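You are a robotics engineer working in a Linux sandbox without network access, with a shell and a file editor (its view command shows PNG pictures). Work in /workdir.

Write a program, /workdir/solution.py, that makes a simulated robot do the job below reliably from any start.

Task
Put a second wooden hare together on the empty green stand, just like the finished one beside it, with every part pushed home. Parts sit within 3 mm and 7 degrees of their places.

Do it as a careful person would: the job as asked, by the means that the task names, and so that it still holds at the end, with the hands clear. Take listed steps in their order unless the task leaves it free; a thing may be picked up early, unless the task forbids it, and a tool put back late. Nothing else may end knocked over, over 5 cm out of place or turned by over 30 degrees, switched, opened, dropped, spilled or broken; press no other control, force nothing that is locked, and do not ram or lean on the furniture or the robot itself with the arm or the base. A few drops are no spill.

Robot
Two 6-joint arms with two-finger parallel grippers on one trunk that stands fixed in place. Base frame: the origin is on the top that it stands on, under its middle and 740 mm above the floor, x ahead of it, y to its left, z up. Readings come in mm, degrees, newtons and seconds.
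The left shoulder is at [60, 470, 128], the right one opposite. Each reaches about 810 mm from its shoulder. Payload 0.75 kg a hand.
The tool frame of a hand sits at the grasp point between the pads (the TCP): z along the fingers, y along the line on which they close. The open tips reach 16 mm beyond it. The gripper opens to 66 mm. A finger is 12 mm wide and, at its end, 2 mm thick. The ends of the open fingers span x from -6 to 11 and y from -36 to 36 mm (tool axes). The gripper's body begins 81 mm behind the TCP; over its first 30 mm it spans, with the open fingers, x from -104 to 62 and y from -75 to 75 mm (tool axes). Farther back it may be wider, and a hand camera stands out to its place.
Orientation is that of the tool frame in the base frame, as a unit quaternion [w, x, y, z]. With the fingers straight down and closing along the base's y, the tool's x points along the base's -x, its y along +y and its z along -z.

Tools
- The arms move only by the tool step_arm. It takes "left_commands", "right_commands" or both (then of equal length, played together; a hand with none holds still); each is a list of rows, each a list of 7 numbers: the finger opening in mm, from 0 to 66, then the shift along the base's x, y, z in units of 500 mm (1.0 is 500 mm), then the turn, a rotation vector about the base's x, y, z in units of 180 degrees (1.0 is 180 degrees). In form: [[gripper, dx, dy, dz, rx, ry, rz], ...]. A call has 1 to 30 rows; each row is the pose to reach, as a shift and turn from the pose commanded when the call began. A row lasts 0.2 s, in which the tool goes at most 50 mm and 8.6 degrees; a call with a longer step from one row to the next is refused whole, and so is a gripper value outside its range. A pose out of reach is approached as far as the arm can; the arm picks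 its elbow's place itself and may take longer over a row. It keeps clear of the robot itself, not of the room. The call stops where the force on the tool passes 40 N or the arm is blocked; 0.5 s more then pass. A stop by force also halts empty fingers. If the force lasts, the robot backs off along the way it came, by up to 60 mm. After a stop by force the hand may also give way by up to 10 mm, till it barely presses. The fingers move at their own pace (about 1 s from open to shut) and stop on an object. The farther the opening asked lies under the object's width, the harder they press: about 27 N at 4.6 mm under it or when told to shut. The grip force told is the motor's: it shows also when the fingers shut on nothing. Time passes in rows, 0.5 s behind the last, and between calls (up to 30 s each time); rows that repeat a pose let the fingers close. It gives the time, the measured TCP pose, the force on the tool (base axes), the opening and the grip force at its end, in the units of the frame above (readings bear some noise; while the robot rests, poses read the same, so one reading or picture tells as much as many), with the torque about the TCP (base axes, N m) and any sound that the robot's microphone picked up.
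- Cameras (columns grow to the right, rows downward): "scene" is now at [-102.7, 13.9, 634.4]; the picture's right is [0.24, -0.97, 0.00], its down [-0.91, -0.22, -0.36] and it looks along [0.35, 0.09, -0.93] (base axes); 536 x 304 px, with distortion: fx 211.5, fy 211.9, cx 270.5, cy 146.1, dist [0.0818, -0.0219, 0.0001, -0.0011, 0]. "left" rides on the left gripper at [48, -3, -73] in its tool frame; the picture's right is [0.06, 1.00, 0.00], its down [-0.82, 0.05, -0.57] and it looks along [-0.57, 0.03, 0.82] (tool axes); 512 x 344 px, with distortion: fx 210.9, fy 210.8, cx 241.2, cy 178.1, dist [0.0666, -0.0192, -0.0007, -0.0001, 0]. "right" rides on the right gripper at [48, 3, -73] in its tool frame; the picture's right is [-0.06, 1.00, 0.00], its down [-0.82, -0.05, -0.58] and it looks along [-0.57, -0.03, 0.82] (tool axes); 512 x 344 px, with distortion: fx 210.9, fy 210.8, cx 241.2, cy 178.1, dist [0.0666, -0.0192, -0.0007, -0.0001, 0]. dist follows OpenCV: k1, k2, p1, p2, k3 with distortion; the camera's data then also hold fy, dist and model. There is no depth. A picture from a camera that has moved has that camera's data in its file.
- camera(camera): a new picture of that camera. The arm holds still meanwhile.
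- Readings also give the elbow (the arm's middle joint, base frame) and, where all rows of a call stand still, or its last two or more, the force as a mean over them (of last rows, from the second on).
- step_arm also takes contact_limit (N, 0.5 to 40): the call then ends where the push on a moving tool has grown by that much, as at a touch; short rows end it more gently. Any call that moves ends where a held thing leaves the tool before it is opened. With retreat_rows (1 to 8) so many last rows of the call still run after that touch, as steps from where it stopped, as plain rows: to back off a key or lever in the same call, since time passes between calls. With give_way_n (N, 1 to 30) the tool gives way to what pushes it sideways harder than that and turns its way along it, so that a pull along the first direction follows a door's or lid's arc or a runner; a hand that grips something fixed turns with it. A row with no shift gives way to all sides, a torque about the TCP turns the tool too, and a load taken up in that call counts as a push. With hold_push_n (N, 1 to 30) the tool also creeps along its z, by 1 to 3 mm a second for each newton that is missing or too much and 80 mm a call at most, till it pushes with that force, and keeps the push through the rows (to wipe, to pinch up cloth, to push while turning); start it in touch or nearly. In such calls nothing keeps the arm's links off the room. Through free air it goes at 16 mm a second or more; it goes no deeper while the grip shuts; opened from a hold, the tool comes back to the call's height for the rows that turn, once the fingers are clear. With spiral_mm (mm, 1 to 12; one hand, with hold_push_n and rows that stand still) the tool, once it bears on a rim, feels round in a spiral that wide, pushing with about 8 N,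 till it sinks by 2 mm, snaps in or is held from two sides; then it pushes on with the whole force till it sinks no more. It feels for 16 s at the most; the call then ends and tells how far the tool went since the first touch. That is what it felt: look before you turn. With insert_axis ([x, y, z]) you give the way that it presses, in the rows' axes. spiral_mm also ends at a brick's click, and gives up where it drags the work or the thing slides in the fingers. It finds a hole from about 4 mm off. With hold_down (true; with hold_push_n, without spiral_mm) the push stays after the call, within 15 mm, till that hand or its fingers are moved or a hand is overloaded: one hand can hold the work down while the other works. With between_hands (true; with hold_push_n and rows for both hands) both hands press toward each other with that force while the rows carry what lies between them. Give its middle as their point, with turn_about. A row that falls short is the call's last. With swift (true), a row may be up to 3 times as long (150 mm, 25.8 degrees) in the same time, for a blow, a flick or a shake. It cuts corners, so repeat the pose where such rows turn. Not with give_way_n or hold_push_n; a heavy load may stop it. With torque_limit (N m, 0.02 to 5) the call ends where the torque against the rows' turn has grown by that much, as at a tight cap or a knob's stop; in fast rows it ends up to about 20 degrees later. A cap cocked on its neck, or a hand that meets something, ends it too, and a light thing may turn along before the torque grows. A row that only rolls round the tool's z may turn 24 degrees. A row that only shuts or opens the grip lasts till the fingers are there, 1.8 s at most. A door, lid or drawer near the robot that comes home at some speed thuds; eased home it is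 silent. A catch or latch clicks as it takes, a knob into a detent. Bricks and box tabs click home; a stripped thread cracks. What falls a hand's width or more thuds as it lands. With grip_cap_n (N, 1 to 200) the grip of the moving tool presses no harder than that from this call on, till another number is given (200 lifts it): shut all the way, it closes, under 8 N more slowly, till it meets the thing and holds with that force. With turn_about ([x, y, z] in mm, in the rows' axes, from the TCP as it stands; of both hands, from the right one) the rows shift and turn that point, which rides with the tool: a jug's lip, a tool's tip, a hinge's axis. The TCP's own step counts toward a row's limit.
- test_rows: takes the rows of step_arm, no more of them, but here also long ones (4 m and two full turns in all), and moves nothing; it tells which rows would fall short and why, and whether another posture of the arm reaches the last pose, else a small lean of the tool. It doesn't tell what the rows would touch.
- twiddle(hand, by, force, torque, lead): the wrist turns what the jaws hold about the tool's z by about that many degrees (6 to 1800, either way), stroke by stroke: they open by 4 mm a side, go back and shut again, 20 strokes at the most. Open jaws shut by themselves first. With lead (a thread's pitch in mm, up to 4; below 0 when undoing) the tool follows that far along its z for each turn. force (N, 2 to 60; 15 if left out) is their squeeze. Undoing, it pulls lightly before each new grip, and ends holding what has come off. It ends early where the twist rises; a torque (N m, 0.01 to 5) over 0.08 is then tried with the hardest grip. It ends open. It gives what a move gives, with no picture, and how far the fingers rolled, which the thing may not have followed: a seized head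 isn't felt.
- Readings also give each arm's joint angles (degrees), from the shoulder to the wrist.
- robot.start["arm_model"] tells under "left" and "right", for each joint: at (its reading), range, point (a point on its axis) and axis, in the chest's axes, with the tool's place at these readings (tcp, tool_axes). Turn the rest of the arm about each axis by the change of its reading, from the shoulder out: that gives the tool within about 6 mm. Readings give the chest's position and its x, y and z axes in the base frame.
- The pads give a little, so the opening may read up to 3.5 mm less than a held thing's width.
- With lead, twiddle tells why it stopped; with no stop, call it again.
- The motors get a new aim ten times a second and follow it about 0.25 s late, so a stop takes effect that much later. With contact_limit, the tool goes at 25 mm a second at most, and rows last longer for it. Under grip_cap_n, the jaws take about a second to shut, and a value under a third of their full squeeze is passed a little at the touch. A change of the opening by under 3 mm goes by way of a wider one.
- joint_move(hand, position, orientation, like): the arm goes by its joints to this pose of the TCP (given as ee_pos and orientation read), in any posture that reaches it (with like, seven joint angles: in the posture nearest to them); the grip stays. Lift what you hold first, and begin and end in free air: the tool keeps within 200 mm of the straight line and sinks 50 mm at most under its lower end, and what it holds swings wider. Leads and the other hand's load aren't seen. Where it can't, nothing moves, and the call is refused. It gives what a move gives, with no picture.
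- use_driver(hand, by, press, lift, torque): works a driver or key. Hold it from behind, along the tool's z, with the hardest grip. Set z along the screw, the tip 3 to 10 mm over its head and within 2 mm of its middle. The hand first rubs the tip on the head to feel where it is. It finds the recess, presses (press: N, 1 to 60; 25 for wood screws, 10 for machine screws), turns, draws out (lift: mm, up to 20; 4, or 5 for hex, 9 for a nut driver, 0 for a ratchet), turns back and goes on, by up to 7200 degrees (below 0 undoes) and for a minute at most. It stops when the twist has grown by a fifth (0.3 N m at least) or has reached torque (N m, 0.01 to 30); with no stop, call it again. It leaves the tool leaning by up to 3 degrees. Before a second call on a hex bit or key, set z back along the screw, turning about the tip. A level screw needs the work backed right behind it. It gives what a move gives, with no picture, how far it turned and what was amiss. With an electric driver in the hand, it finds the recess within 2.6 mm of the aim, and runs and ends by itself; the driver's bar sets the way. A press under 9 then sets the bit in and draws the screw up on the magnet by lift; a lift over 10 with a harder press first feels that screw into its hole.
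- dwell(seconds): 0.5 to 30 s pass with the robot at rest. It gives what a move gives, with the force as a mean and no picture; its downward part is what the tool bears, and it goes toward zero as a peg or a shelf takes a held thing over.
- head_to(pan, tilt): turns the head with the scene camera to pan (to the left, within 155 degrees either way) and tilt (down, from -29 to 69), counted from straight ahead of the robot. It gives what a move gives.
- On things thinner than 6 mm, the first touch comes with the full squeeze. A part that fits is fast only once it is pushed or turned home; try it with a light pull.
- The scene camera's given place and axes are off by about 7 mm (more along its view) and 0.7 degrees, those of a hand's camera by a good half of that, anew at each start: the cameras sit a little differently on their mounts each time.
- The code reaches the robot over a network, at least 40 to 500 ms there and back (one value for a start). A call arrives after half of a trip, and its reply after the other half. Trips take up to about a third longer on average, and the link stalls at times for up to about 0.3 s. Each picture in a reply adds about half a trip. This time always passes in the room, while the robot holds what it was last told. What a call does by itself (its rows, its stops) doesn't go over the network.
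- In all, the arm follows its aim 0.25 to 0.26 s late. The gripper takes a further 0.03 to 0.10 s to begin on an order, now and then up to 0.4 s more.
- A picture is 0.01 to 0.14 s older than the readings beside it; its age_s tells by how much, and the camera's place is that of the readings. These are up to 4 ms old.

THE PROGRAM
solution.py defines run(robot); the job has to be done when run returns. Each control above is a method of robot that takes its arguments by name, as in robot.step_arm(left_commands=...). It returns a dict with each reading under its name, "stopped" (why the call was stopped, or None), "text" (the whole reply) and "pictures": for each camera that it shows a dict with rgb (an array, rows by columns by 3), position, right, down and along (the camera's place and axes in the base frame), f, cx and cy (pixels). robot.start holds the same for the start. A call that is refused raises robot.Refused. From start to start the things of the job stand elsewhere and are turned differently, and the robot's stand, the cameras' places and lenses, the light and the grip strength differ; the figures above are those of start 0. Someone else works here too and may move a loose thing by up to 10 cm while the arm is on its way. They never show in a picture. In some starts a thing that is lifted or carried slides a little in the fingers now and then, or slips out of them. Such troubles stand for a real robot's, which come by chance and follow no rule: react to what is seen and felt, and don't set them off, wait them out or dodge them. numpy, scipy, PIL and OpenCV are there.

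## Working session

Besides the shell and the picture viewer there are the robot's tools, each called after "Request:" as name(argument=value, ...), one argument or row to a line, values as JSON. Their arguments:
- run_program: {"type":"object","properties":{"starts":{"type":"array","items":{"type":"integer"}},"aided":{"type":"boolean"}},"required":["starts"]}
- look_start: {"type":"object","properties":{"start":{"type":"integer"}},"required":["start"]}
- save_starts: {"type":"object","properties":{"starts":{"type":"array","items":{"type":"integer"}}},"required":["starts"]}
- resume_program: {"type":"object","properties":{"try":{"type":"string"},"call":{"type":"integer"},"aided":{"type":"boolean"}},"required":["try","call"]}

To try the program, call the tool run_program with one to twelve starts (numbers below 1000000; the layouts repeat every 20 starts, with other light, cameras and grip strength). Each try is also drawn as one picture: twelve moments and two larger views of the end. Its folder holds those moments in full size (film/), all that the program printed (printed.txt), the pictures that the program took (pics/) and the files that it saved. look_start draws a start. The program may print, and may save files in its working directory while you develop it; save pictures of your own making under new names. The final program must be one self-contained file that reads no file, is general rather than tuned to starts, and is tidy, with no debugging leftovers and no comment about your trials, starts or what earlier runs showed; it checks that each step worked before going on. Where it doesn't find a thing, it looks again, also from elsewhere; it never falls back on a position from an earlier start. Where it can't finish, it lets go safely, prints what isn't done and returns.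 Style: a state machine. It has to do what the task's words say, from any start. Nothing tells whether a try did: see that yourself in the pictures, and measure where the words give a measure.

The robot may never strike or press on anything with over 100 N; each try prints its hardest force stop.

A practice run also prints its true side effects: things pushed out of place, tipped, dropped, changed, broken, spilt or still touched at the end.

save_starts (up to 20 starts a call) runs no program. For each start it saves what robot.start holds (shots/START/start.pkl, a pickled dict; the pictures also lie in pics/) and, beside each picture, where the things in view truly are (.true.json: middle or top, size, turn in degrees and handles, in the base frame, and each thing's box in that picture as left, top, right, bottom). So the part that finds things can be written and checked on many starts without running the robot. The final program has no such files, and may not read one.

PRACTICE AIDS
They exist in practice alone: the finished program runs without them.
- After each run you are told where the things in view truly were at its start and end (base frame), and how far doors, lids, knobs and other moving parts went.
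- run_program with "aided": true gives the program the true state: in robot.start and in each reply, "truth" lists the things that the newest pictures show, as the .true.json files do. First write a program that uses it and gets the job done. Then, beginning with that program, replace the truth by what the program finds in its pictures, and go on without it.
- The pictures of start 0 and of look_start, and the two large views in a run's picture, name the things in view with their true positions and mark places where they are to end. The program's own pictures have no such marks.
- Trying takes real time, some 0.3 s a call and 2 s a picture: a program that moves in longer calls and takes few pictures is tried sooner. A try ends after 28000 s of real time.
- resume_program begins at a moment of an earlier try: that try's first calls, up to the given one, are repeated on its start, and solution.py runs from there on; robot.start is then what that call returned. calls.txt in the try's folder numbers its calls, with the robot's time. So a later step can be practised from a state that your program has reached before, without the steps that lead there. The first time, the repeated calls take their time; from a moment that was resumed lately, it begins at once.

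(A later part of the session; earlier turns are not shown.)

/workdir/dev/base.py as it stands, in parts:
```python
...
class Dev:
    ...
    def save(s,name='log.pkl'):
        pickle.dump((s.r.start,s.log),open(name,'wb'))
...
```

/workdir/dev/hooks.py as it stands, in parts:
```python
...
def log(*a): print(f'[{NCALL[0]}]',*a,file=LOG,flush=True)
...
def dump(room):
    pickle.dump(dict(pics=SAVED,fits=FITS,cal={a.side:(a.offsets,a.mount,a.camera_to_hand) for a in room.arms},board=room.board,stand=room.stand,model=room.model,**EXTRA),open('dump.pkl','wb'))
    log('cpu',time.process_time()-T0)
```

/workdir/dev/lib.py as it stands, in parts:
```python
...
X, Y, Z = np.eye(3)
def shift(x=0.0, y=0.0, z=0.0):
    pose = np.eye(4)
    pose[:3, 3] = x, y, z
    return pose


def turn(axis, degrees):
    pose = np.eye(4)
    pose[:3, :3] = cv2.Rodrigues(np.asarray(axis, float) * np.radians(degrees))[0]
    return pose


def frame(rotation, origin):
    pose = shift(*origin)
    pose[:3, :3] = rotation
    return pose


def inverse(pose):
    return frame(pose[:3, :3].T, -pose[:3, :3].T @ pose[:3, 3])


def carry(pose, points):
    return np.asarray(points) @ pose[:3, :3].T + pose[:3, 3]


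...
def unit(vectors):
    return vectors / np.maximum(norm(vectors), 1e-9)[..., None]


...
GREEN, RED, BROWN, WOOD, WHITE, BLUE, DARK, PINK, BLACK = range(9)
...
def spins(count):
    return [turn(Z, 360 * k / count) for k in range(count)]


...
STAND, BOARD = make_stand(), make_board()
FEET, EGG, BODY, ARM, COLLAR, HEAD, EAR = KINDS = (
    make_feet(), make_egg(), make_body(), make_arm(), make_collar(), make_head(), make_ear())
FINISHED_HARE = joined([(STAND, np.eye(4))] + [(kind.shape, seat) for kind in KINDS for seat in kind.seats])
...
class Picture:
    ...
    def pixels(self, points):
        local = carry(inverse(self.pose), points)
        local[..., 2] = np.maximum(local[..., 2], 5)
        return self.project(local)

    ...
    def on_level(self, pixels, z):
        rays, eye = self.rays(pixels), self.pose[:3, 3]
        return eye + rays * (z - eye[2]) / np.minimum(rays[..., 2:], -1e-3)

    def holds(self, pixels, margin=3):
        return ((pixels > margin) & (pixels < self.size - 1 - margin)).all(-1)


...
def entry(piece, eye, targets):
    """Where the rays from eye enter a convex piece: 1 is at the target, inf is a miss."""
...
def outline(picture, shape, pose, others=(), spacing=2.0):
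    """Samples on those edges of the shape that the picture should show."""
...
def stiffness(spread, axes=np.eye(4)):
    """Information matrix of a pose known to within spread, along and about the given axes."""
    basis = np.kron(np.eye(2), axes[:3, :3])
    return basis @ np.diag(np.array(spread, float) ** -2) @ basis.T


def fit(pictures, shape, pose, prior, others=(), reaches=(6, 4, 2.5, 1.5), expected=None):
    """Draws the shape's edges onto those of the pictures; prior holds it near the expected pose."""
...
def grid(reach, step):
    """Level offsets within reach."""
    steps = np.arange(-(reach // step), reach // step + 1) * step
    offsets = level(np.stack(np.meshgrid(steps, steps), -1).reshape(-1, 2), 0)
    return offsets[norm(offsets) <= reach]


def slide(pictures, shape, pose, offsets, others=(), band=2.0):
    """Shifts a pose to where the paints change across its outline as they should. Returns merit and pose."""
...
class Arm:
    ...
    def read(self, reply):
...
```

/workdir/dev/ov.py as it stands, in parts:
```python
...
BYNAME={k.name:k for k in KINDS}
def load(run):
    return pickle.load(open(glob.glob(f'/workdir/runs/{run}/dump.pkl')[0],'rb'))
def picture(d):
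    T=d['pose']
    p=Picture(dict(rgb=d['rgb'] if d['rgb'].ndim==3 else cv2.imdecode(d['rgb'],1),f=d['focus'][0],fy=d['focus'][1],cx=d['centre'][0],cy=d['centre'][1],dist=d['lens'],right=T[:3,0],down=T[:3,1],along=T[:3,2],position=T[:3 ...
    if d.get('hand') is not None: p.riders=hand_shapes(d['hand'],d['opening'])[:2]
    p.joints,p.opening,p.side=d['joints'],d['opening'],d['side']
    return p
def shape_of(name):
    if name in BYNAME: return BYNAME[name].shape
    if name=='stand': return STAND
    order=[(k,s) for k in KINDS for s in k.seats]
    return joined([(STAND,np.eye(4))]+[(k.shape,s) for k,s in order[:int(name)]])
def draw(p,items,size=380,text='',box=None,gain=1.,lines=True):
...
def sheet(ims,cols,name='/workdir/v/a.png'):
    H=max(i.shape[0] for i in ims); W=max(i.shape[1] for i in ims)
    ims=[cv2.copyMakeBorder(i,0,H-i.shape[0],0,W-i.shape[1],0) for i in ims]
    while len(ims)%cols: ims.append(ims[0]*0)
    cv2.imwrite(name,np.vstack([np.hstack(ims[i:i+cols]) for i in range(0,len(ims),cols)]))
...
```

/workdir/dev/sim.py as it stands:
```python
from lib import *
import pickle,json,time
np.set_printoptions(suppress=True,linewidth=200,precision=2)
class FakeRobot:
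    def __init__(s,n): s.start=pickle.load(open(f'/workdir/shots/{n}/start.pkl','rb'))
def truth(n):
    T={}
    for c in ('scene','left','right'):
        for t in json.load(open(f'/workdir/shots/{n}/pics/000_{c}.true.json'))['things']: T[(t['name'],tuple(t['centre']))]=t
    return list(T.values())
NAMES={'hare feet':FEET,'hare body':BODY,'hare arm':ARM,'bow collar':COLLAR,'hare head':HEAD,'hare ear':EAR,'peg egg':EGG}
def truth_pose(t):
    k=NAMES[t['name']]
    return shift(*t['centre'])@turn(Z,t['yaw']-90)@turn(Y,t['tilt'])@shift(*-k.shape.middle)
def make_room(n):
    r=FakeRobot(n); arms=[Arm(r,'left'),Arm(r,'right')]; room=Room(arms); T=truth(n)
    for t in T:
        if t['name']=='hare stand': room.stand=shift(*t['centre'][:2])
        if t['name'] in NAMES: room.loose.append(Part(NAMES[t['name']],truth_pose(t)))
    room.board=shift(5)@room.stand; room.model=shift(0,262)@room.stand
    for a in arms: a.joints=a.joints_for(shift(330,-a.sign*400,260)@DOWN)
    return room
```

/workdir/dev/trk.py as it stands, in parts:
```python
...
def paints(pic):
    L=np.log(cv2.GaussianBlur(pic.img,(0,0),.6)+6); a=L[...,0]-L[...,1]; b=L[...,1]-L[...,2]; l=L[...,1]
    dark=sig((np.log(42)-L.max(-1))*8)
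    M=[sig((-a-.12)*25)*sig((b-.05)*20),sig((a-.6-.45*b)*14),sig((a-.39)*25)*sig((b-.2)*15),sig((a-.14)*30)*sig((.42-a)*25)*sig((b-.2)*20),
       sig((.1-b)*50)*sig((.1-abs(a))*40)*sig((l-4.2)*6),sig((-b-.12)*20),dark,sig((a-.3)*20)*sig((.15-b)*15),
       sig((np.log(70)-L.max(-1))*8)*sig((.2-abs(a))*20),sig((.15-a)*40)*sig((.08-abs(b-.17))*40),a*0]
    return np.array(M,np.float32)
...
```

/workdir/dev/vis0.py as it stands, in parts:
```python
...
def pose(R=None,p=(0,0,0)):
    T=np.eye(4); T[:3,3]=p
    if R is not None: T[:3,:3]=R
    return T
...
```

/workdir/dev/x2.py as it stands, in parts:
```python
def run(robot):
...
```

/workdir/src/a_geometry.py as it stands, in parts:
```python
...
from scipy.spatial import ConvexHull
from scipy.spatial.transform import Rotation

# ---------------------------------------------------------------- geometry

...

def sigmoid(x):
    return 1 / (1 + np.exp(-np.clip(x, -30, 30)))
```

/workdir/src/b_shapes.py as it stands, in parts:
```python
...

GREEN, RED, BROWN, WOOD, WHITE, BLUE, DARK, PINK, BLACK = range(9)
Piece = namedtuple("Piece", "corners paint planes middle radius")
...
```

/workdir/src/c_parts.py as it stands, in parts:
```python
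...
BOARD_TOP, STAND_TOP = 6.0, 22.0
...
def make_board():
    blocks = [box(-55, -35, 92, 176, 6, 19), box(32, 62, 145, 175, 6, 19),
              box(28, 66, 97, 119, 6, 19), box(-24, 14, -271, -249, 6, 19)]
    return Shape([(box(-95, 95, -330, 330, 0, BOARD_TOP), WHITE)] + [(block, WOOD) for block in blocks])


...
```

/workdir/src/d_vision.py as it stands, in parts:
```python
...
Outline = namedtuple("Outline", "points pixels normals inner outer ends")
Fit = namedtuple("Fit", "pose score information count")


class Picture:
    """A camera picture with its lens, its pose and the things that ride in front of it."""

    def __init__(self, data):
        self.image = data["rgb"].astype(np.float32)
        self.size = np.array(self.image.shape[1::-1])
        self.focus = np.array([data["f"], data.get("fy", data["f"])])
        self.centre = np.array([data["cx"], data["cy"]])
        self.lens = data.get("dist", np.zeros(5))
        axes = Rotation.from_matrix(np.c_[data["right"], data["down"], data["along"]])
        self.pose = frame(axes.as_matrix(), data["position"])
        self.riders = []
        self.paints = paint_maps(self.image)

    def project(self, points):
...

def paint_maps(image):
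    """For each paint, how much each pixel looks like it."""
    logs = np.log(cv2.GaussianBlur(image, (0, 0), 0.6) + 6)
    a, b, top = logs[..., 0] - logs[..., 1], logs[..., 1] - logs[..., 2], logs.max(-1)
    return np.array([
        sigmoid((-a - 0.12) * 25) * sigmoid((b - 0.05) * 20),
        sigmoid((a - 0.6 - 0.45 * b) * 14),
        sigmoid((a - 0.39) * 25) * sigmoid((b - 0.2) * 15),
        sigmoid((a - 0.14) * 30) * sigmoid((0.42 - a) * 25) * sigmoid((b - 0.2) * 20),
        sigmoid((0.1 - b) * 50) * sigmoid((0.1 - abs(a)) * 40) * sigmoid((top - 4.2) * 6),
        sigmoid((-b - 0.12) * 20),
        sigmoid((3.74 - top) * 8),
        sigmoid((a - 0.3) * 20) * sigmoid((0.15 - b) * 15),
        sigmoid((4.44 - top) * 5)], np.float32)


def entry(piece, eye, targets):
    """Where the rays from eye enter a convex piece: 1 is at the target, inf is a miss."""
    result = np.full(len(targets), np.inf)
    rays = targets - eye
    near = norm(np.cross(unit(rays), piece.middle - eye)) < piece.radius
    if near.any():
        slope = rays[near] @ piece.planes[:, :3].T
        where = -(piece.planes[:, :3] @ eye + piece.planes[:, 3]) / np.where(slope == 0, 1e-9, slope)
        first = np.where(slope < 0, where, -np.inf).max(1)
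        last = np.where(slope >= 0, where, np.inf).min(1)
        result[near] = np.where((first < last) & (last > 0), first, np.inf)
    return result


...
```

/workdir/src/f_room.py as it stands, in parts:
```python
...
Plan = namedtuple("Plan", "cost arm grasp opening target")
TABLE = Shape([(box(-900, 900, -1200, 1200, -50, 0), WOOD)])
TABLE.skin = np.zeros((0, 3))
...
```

```bash
cd /workdir/dev; cat > id1.py <<'E'
from ov import *
from sim import NAMES
import time
from multiprocessing import Pool
def resting(shape,up):
    R=frame(Rotation.align_vectors([Z],[unit(np.array(up,float))])[0].as_matrix(),(0,0,0))
    return shift(*-carry(R,shape.middle)[:2],-carry(R,shape.points)[:,2].min())@R
def ring(n,z,span=360): return [(np.cos(a),np.sin(a),z) for a in np.radians(np.arange(n)*span/n)]
UPS={'feet':[Z],'collar':[Z],'body':[Z]+ring(8,0),'head':[Z,-Z]+ring(6,0),'arm':[Z,X,-X,-Y,(0,1,.45)],'ear':[Z,X,-X],'egg':[Z]+ring(3,0,90)}
def identify(pics,kind,point,board,reach=10):
    sh=kind.shape; local=carry(inverse(board),point); gap=np.abs(local[:2])-BOARD.high[:2]; k=gap.argmax()
    rim=abs(gap[k])<35; out=board[:3,k]*np.sign(local[k])
    leans=[turn(np.cross(Z,out),a) for a in ((0,10,22) if rim else (0,))]
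    H=[]
    for i,up in enumerate(UPS[kind.name]):
        for lean in leans if i==0 else leans[:1]:
            for spin in spins(18):
                T=shift(*point[:2])@lean@spin@resting(sh,up); P=carry(T,sh.skin)
                sup=(np.abs(carry(inverse(board),P)[:,:2])<BOARD.high[:2]).all(1)*6.
                T=shift(z=(sup-P[:,2]).max()+(2 if kind is EAR and i==0 else 0))@T
                H.append(slide(pics,sh,T,grid(reach,2)))
    H.sort(key=lambda h:-h[0])
    prior=stiffness((6,6,2,8,8,12))
    F=[fit(pics,sh,T,prior,(),(5,3,2,1.5)) for _,T in H[:8]]
    b=max(F,key=evidence)
    return fit(pics,sh,b.pose,prior,(),(2.5,1.5,1.5))
def job(run):
    D=load(run); out=[]
    for name,mid,idx in D['close']:
        pics=[picture(D['pics'][i]) for i in idx]; t=time.time()
        mid=mid+np.r_[(D['stand'][:2,3]-[t['centre'][:2] for t in D['truth'] if t['name']=='hare ear'][0]*0-STANDS[int(run.split('start')[1])%20]),0]
        f=identify(pics,BYNAME[name],mid,D['board'])
        out.append(dict(run=run,name=name,idx=idx,pose=f.pose,score=f.score,count=f.count,t=time.time()-t))
    return out
import sim
STANDS={n:np.array([t['centre'][:2] for t in sim.truth(n) if t['name']=='finished wooden hare'][0])-[0,262] for n in range(20)}
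RUNS=[f.split('/')[-2] for f in sorted(glob.glob('/workdir/runs/01[45]*/dump.pkl'))]
if __name__=='__main__':
    with Pool(2) as P: R=sum(P.map(job,RUNS),[])
    pickle.dump(R,open('id1.pkl','wb'))
    for k in KINDS: print(k.name,np.array([r['score'] for r in R if r['name']==k.name]),np.mean([r['t'] for r in R if r['name']==k.name]).round(1))
E
cat > show.py <<'E'
from ov import *
R=pickle.load(open(sys.argv[1],'rb')); ims=[]; C={}
for r in R:
    if r['name'] in sys.argv[2].split(','):
        if r['run'] not in C: C={r['run']:load(r['run'])}
        D=C[r['run']]
        for i in r['idx'][:int(sys.argv[3])]: ims.append(draw(picture(D['pics'][i]),[(shape_of(r['name']),r['pose'])],int(sys.argv[4]),f"{r['run'][9:]} {r['score']:.2f}",lines=len(sys.argv)<6))
sheet(ims,1600//int(sys.argv[4]))
E
export OMP_NUM_THREADS=1 OPENBLAS_NUM_THREADS=1; time python id1.py; python show.py id1.pkl body,head 3 177
```

```text
multiprocessing.pool.RemoteTraceback: 
"""
Traceback (most recent call last):
  File "/workdir/dev/id1.py", line 31, in job
    mid=mid+np.r_[(D['stand'][:2,3]-[t['centre'][:2] for t in D['truth'] if t['name']=='hare ear'][0]*0-STANDS[int(run.split('start')[1])%20]),0]
                   ~~~~~~~~~~~~~~~~^~~~~~~~~~~~~~~~~~~~~~~~~~~~~~~~~~~~~~~~~~~~~~~~~~~~~~~~~~~~~~~~~~~~
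ValueError: operands could not be broadcast together with shapes (2,) (0,) 
"""

The above exception was the direct cause of the following exception:

Traceback (most recent call last):
  File "/workdir/dev/id1.py", line 39, in <module>
    with Pool(2) as P: R=sum(P.map(job,RUNS),[])
                             ~~~~~^^^^^^^^^^
ValueError: operands could not be broadcast together with shapes (2,) (0,) 

real	0m2.577s
user	0m1.425s
sys	0m0.413s
Traceback (most recent call last):
  File "/workdir/dev/show.py", line 2, in <module>
    R=pickle.load(open(sys.argv[1],'rb')); ims=[]; C={}
                  ~~~~^^^^^^^^^^^^^^^^^^
FileNotFoundError: [Errno 2] No such file or directory: 'id1.pkl'
```

View /workdir/v/a.png

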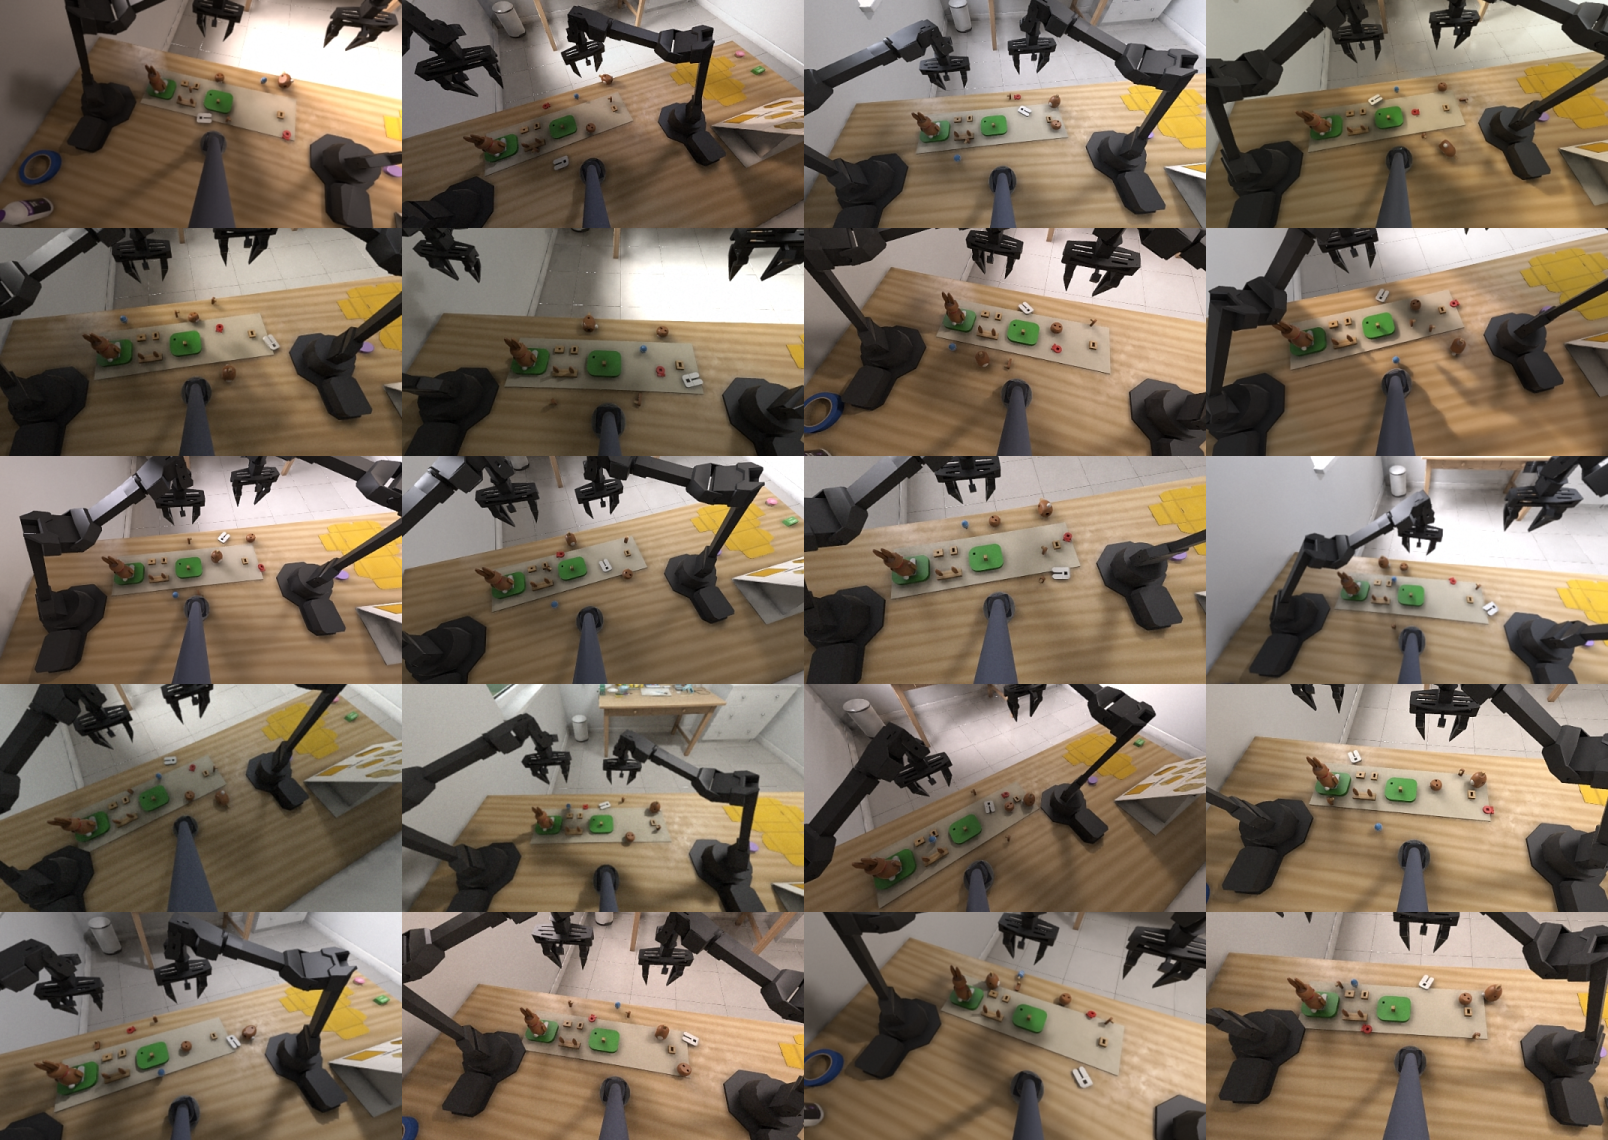

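```bash
cd /workdir/dev; sed -i "s/-\[t\['centre'\]\[:2\] for t in D\['truth'\] if t\['name'\]=='hare ear'\]\[0\]\*0//" id1.py; export OMP_NUM_THREADS=1 OPENBLAS_NUM_THREADS=1; time python id1.py 2>&1 | tail -12 && python show.py id1.pkl body,head 3 177
```

```text
feet [0.34 0.51 0.38 0.4  0.5  0.4  0.43 0.37 0.56 0.5 ] 1.6
egg [0.28 0.46 0.29 0.44 0.38 0.35 0.39 0.37 0.38 0.36] 1.4
body [0.26 0.2  0.13 0.31 0.3  0.34 0.16 0.26 0.24 0.26] 4.5
arm [0.43 0.49 0.23 0.19 0.25 0.25 0.31 0.27 0.25 0.27 0.32 0.39 0.26 0.24 0.23 0.3  0.27 0.39 0.3  0.27] 1.5
collar [0.48 0.21 0.37 0.35 0.45 0.52 0.5  0.35 0.56 0.38] 1.1
head [0.35 0.27 0.27 0.35 0.02 0.43 0.3  0.23 0.34 0.28] 4.8
ear [0.37 0.45 0.32 0.25 0.27 0.36 0.42 0.49 0.37 0.45 0.44 0.41 0.37 0.37 0.37 0.45 0.38 0.33 0.43 0.39] 1.0
real	1m45.390s
user	2m26.788s
sys	0m0.784s
```

View /workdir/v/a.png

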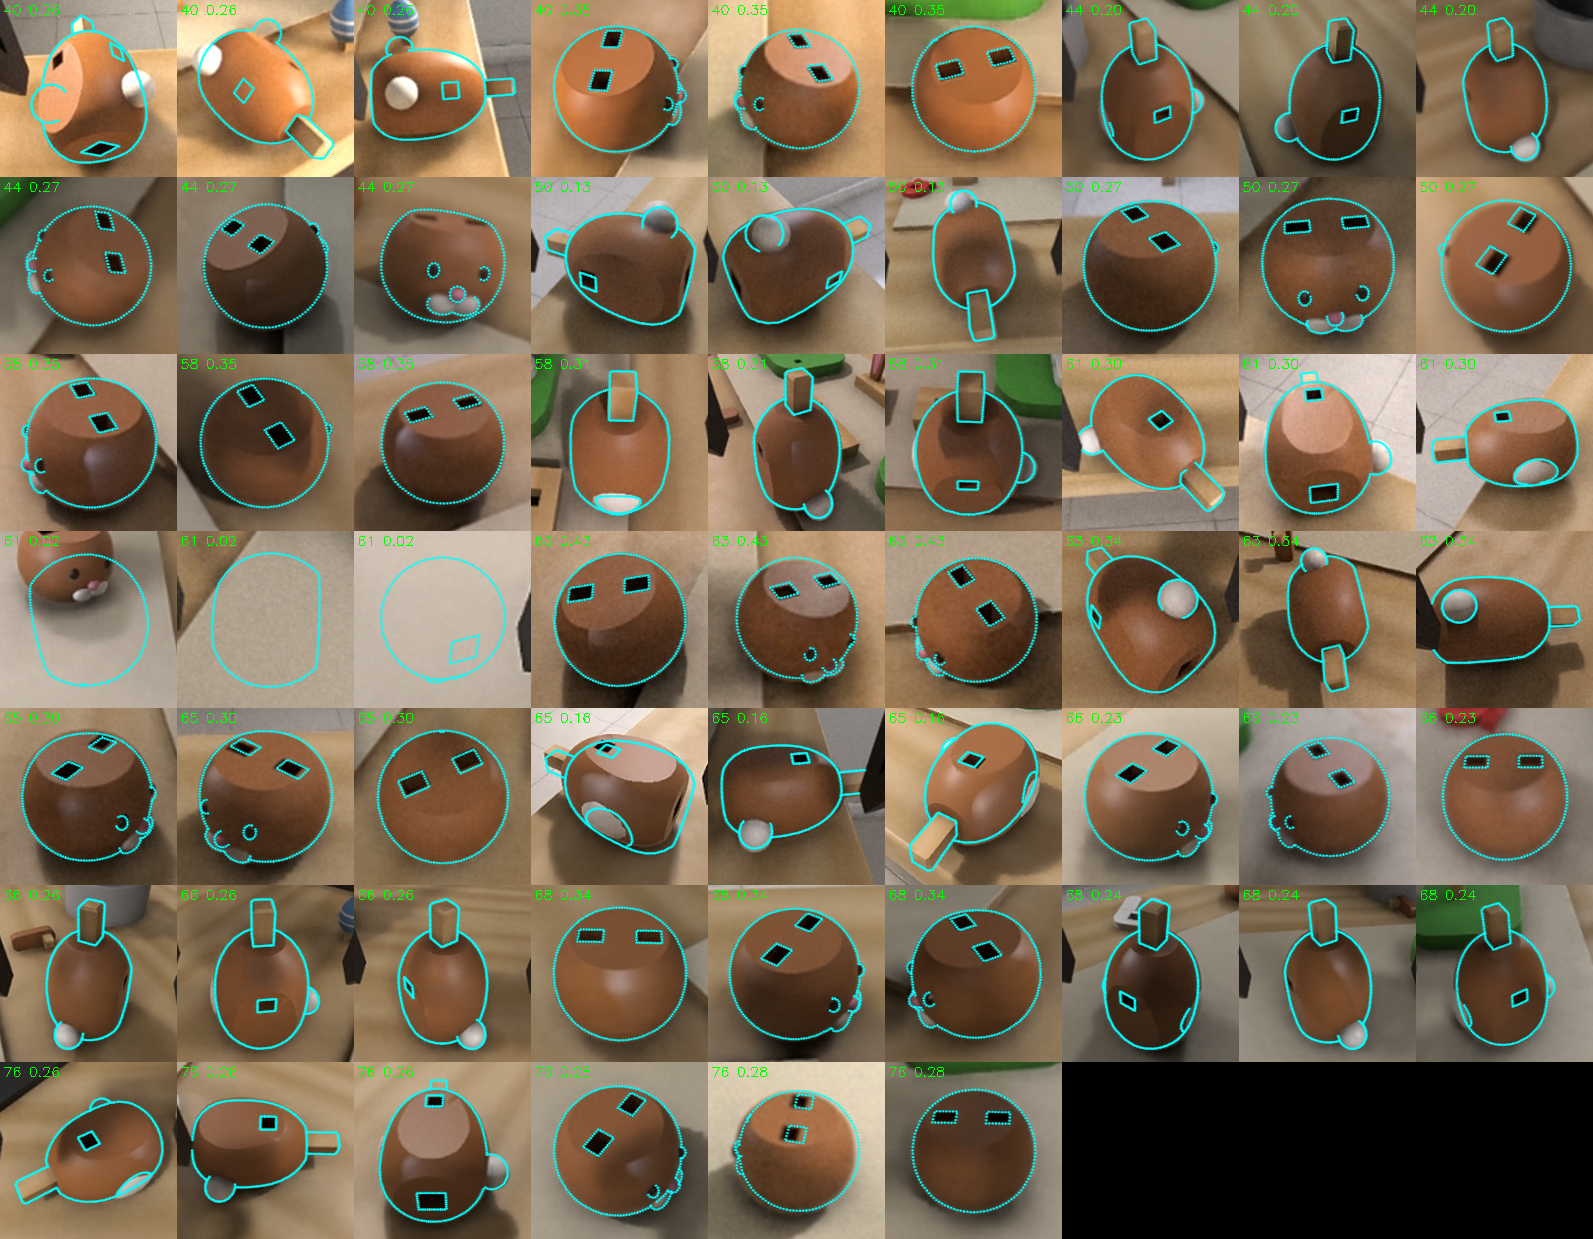

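```bash
cd /workdir/dev; cat > pt1.py <<'E'
from ov import *
from id1 import RUNS
R=pickle.load(open(sys.argv[1],'rb')); rng=np.random.default_rng(0); out=[]
def feats(img):
    lg=np.log(cv2.GaussianBlur(img,(0,0),.6)+8); L=lg.mean(2)
    return np.dstack([lg[...,0]-lg[...,1],lg[...,1]-lg[...,2],L,L-cv2.GaussianBlur(L,(0,0),4),L-cv2.GaussianBlur(L,(0,0),16)])
def at(F,px):
    u,v=px.round().clip(0,[F.shape[1]-1,F.shape[0]-1]).astype(int).T; return F[v,u]
for ri,run in enumerate(RUNS):
    D=load(run); mine=[r for r in R if r['run']==run and r['score']>.17 and (run,r['name']) not in (('014_start40','body'),)]
    things=[(shape_of(r['name']),r['pose']) for r in mine]+[(STAND,D['stand']),(FINISHED_HARE,D['model'])]
    wb={}
    for side in ('left','right'):
        S=[]
        for i in D['survey']:
            if D['pics'][i]['side']==side:
                p=picture(D['pics'][i]); P=carry(D['board'],np.c_[rng.uniform(-85,85,300),rng.uniform(-320,-70,300),np.full(300,6)]); px=p.pixels(P); px=px[p.holds(px)&(px[:,1]<150)]
                S.append(at(feats(p.image),px))
        wb[side]=np.median(np.vstack(S),0)
    print(run,wb['left'][:3],wb['right'][:3])
    for r in mine+[dict(name='stand',pose=D['stand'],idx=D['survey'][::3])]:
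        sh=shape_of(r['name'])
        for i in r['idx']:
            p=picture(D['pics'][i]); F=feats(p.image); others=[t for t in things if t[1] is not r['pose']]
            f=fit([p],sh,r['pose'],stiffness((1,1,1,.5,.5,.5)),others,(2.5,1.5))
            if f.score<.12: continue
            o=outline(p,sh,f.pose,others,1.5)
            if not len(o.points): continue
            d=rng.uniform(1.2,2.6,len(o.points))[:,None]; d[np.isin(o.inner,(DARK,PINK))]=1.2
            for lab,px in ((o.inner,o.pixels-d*o.normals),(np.where(o.outer<0,9,o.outer),o.pixels+d*o.normals)):
                out.append(np.c_[at(F,px),np.tile(wb[p.side][:2],(len(lab),1)),lab,np.full(len(lab),ri),np.zeros(len(lab))])
            px=rng.uniform([0,0],[512,344],(150,2)); G=p.on_level(px,0); eye=p.pose[:3,3]; lab=np.full(150,9); 
            for s,T in things+p.riders:
                b=inverse(T); hit=np.min([entry(pc,carry(b,eye),carry(b,G)) for pc in s.pieces],0)<1
                lab[hit]=BLACK if s.pieces[0].paint==BLACK else -1
            ok=(lab>=0)&((lab==BLACK)|((np.abs(G[:,1])<340)&(G[:,0]>-20)&(G[:,0]<460)))
            out.append(np.c_[at(F,px),np.tile(wb[p.side][:2],(150,1)),lab,np.full(150,ri),np.ones(150)][ok])
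A=np.vstack(out); np.save('paint.npy',A); print(np.bincount(A[:,7].astype(int)))
E
cat > pt2.py <<'E'
import numpy as np
from scipy.optimize import minimize
np.set_printoptions(suppress=True,linewidth=200,precision=2)
A=np.load('paint.npy'); A=A[np.random.default_rng(0).permutation(len(A))[:60000]]; y=A[:,7].astype(int); run=A[:,8]
W=(np.bincount(y)**-.5)[y]; W/=W.mean(); Y=np.eye(10)[y]
def soft(z): e=np.exp(z-z.max(1,keepdims=True)); return e/e.sum(1,keepdims=True)
def train(F,m,H=0):
    n=F.shape[1]; Fm,Ym,Wm=F[m],Y[m],W[m,None]/W[m].sum()
    def un(w): return (w[:n*H].reshape(n,H),w[n*H:].reshape(H+n,10)) if H else (None,w.reshape(n,10))
    def fw(w,F):
        a,b=un(w); G=np.c_[F,np.tanh(F@a)] if H else F; return G,soft(G@b)
    def loss(w):
        a,b=un(w); G,P=fw(w,Fm); d=(P-Ym)*Wm; gb=G.T@d
        g=np.r_[(Fm.T@((d@b[n:].T)*(1-G[:,n:]**2))).ravel(),gb.ravel()] if H else gb.ravel()
        return -(Wm*Ym*np.log(P+1e-9)).sum()+2e-5*w@w,g+4e-5*w
    w=minimize(loss,np.random.default_rng(0).normal(size=n*H+(H+n)*10)*.3,jac=True,method='L-BFGS-B',options=dict(maxiter=300)).x
    return w,fw(w,F)[1]
def design(kind,wb):
    a,b=(A[:,0]-wb*(A[:,5]-.08))*4,(A[:,1]-wb*(A[:,6]-.15))*4; L=(A[:,2]-4.4)*1.5; d4,d16=A[:,3]*4,A[:,4]*3; one=np.ones(len(a))
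    return {'lin':[one,a,b,L],'quad':[one,a,b,L,a*a,a*b,b*b,a*L,b*L,L*L],'lin5':[one,a,b,L,d4,d16],'q+16':[one,a,b,L,a*a,a*b,b*b,a*L,b*L,L*L,d16],'q+both':[one,a,b,L,a*a,a*b,b*b,a*L,b*L,L*L,d4,d16]}[kind]
if __name__=='__main__':
  for kind,wb,H in (('quad',0,0),('quad',1,0),('q+16',1,0),('q+both',0,0),('q+both',1,0),('lin5',0,12),('lin5',1,12)):
    F=np.array(design(kind,wb)).T; m=run%2==0; w,P=train(F,m,H); p=P[np.arange(len(y)),y]; t=~m
    print(kind,wb,H,'loss',(-(W*np.log(p+1e-6))[t].mean()).round(3),np.array([p[t&(y==k)].mean() for k in range(10)]),'brown on bg',P[t&(y==9),2].mean().round(3))
E
export OMP_NUM_THREADS=2; python pt1.py id1.pkl; time python pt2.py
```

```text
014_start40 [0.14 0.19 5.14] [0.14 0.21 5.22]
014_start44 [0.02 0.1  4.94] [0.07 0.11 5.09]
014_start50 [0.1  0.15 4.93] [0.05 0.1  5.14]
014_start58 [0.1  0.1  5.22] [0.06 0.09 5.02]
015_start61 [0.07 0.08 5.31] [0.08 0.12 5.16]
015_start63 [0.05 0.11 5.07] [0.11 0.14 5.07]
015_start65 [0.07 0.12 5.13] [0.07 0.11 4.97]
015_start66 [0.07 0.12 5.15] [0.06 0.06 5.09]
015_start68 [0.05 0.07 5.1 ] [0.05 0.1  4.84]
015_start76 [0.07 0.13 5.31] [0.07 0.12 5.07]
[12973  4422 21790  7890  8594  2854  5227  1225 14691 61308]
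quad 0 0 loss 0.684 [0.95 0.78 0.71 0.4  0.52 0.76 0.47 0.79 0.7  0.58] brown on bg 0.054
quad 1 0 loss 0.628 [0.96 0.81 0.74 0.47 0.53 0.77 0.48 0.85 0.7  0.62] brown on bg 0.047
q+16 1 0 loss 0.557 [0.96 0.82 0.75 0.47 0.54 0.8  0.56 0.81 0.82 0.64] brown on bg 0.047
q+both 0 0 loss 0.588 [0.95 0.78 0.73 0.42 0.57 0.78 0.55 0.78 0.85 0.61] brown on bg 0.057
q+both 1 0 loss 0.539 [0.96 0.82 0.75 0.49 0.59 0.81 0.57 0.82 0.85 0.64] brown on bg 0.048
lin5 0 12 loss 0.546 [0.96 0.76 0.75 0.45 0.64 0.81 0.6  0.8  0.87 0.67] brown on bg 0.049
lin5 1 12 loss 0.483 [0.97 0.82 0.79 0.5  0.69 0.81 0.65 0.8  0.87 0.71] brown on bg 0.037
real	0m47.328s
user	1m33.078s
sys	0m0.150s
```

```bash
cd /workdir/dev; python - <<'E'
s=open('pt1.py').read()
s=s.replace("L-cv2.GaussianBlur(L,(0,0),16)])","L-cv2.blur(L,(55,55))])")
s=s.replace("np.where(o.outer<0,9,o.outer),o.pixels+d*o.normals)","np.where(o.outer<0,ground(p,D,o.pixels+d*o.normals),o.outer),o.pixels+d*o.normals)")
s=s.replace("lab=np.full(150,9); ","lab=ground(p,D,px)")
s=s.replace("for ri,run in enumerate","""def ground(p,D,px):
    G=p.on_level(px,5); on=(np.abs(carry(inverse(D['board']),G)[:,:2])<[95,330]).all(1)
    return np.where(on|(G[:,0]>470),9,10)
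for ri,run in enumerate""")
open('pt1.py','w').write(s)
s=open('pt2.py').read()
s=s.replace("eye(10)","eye(11)").replace(",10)",",11)").replace("*10)*.3","*11)*.3").replace("(A[:,6]-.15)","(A[:,6]-.12)").replace(":60000",":120000")
s=s[:s.index("if __name__")]+'''
F=np.array(design('q+16',1)).T; w,P=train(F,run>-1); p=P[np.arange(len(y)),y]; print(np.array([p[y==k].mean() for k in range(11)]))
T=w.reshape(-1,11).T; T=T-T.mean(0)
txt='PAINT_WEIGHTS = np.array([\\n'+''.join('    ['+', '.join(f'{v:.2f}' for v in row)+'],\\n' for row in T)[:-2]+'], np.float32)\\n'
s=open('/workdir/src/d_vision.py').read(); i=s.index('PAINT_WEIGHTS = '); j=s.index('np.float32)\\n',i)+12
open('/workdir/src/d_vision.py','w').write(s[:i]+txt+s[j:])
'''
open('pt2.py','w').write(s)
p='/workdir/src/d_vision.py'; s=open(p).read()
s=s.replace('''Fit = namedtuple("Fit", "pose score information count")
''','''Fit = namedtuple("Fit", "pose score information count")
BOARD_TINT = np.array([0.08, 0.12])
# One row for each paint: weights of the colour terms in Picture.paints.
PAINT_WEIGHTS = np.array([], np.float32)
''')
s=s.replace('''    def __init__(self, data):
        self.image = data["rgb"].astype(np.float32)
''','''    def __init__(self, data, tint=BOARD_TINT):
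        self.image = data["rgb"].astype(np.float32)
''')
s=s.replace('''        self.paints = paint_maps(self.image)
''','''        self.balance(tint)

    def colours(self):
        """Red against green, green against blue, and brightness, all as logarithms."""
        red, green, blue = np.log(cv2.GaussianBlur(self.image, (0, 0), 0.6) + 8).transpose(2, 0, 1)
        return red - green, green - blue, (red + green + blue) / 3

    def balance(self, tint):
        """Works out how likely each paint is at each pixel, given the tint that the grey board has."""
        a, b, light = self.colours()
        cast = np.float32(tint - BOARD_TINT)
        a, b, c, local = (a - cast[0]) * 4, (b - cast[1]) * 4, (light - 4.4) * 1.5, light - cv2.blur(light, (55, 55))
        terms = np.array([np.ones_like(a), a, b, c, a * a, a * b, b * b, a * c, b * c, c * c, local * 3])
        self.paints = softmax(np.tensordot(PAINT_WEIGHTS, terms, 1), axis=0)
''')
i=s.index('def paint_maps'); j=s.index('def entry')
s=s[:i]+s[j:]
open(p,'w').write(s)
p='/workdir/src/a_geometry.py'; s=open(p).read()
s=s.replace("from scipy.spatial.transform import Rotation\n","from scipy.spatial.transform import Rotation\nfrom scipy.special import softmax\n")
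s=s[:s.index("def sigmoid")].rstrip()+'\n'
open(p,'w').write(s)
p='/workdir/src/b_shapes.py'; s=open(p).read()
s=s.replace("PINK, BLACK = range(9)","PINK, BLACK, GREY, OAK = range(11)")
open(p,'w').write(s)
p='/workdir/src/c_parts.py'; s=open(p).read()
s=s.replace("0, BOARD_TOP), WHITE)","0, BOARD_TOP), GREY)")
open(p,'w').write(s)
p='/workdir/src/f_room.py'; s=open(p).read()
s=s.replace("-50, 0), WOOD)","-50, 0), OAK)")
open(p,'w').write(s)
E
export OMP_NUM_THREADS=2; python pt1.py id1.pkl | tail -1; python pt2.py
cat >> ../src/d_vision.py <<'E'


def board_tint(pictures, board):
    """The tint with which a camera shows the grey board."""
    spots = carry(board, grid(330, 15) * [0.25, 1, 0] + [0, 0, BOARD_TOP])
    tints = []
    for picture in pictures:
        pixels = picture.pixels(spots)
        u, v = pixels[picture.holds(pixels)].astype(int).T
        a, b, light = (colour[v, u] for colour in picture.colours())
        tints.append(np.c_[a, b][(light > 4.4) & (np.abs(a - BOARD_TINT[0]) < 0.2)])
    tints = np.vstack(tints)
    return np.median(tints, 0) if len(tints) > 50 else BOARD_TINT
E
python - <<'E'
s=open('/workdir/dev/ov.py').read()
s=s.replace("    return pickle.load(open(glob.glob(f'/workdir/runs/{run}/dump.pkl')[0],'rb'))","""    D=pickle.load(open(glob.glob(f'/workdir/runs/{run}/dump.pkl')[0],'rb'))
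    if 'tint' not in D['pics'][-1]:
      for side in ('left','right','scene'):
        mine=[d for d in D['pics'][2:22] if d['side']==side]
        t=board_tint([picture(d) for d in mine[-5:]],D['board']) if mine else BOARD_TINT
        for d in D['pics']:
            if d['side']==side: d['tint']=t
    return D""")
s=s.replace("position=T[:3,3]))","position=T[:3,3]),d.get('tint',BOARD_TINT))")
open('/workdir/dev/ov.py','w').write(s)
E
python build.py; export OMP_NUM_THREADS=1; time python id1.py 2>&1 | tail -12 && python show.py id1.pkl arm 3 160
```

```text
[12973  4422 21790  7890  8594  2854  5227  1225 14691 32232 29076]
[0.95 0.84 0.74 0.43 0.54 0.82 0.56 0.87 0.81 0.55 0.48]
feet [0.4  0.48 0.36 0.35 0.49 0.43 0.38 0.39 0.54 0.49] 0.9
egg [0.43 0.48 0.34 0.48 0.41 0.43 0.43 0.45 0.4  0.46] 0.9
body [0.39 0.29 0.35 0.36 0.4  0.38 0.22 0.37 0.33 0.36] 2.8
arm [0.43 0.46 0.35 0.3  0.4  0.29 0.41 0.28 0.33 0.39 0.36 0.38 0.35 0.29 0.39 0.41 0.41 0.5  0.35 0.32] 1.0
collar [0.57 0.24 0.48 0.34 0.53 0.56 0.58 0.43 0.61 0.49] 0.7
head [0.5  0.44 0.42 0.5  0.02 0.55 0.46 0.49 0.56 0.48] 2.7
ear [0.37 0.41 0.52 0.43 0.35 0.41 0.46 0.53 0.45 0.52 0.5  0.47 0.45 0.41 0.48 0.51 0.5  0.48 0.52 0.48] 0.7
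real	1m13.089s
user	2m0.594s
sys	0m1.002s
```

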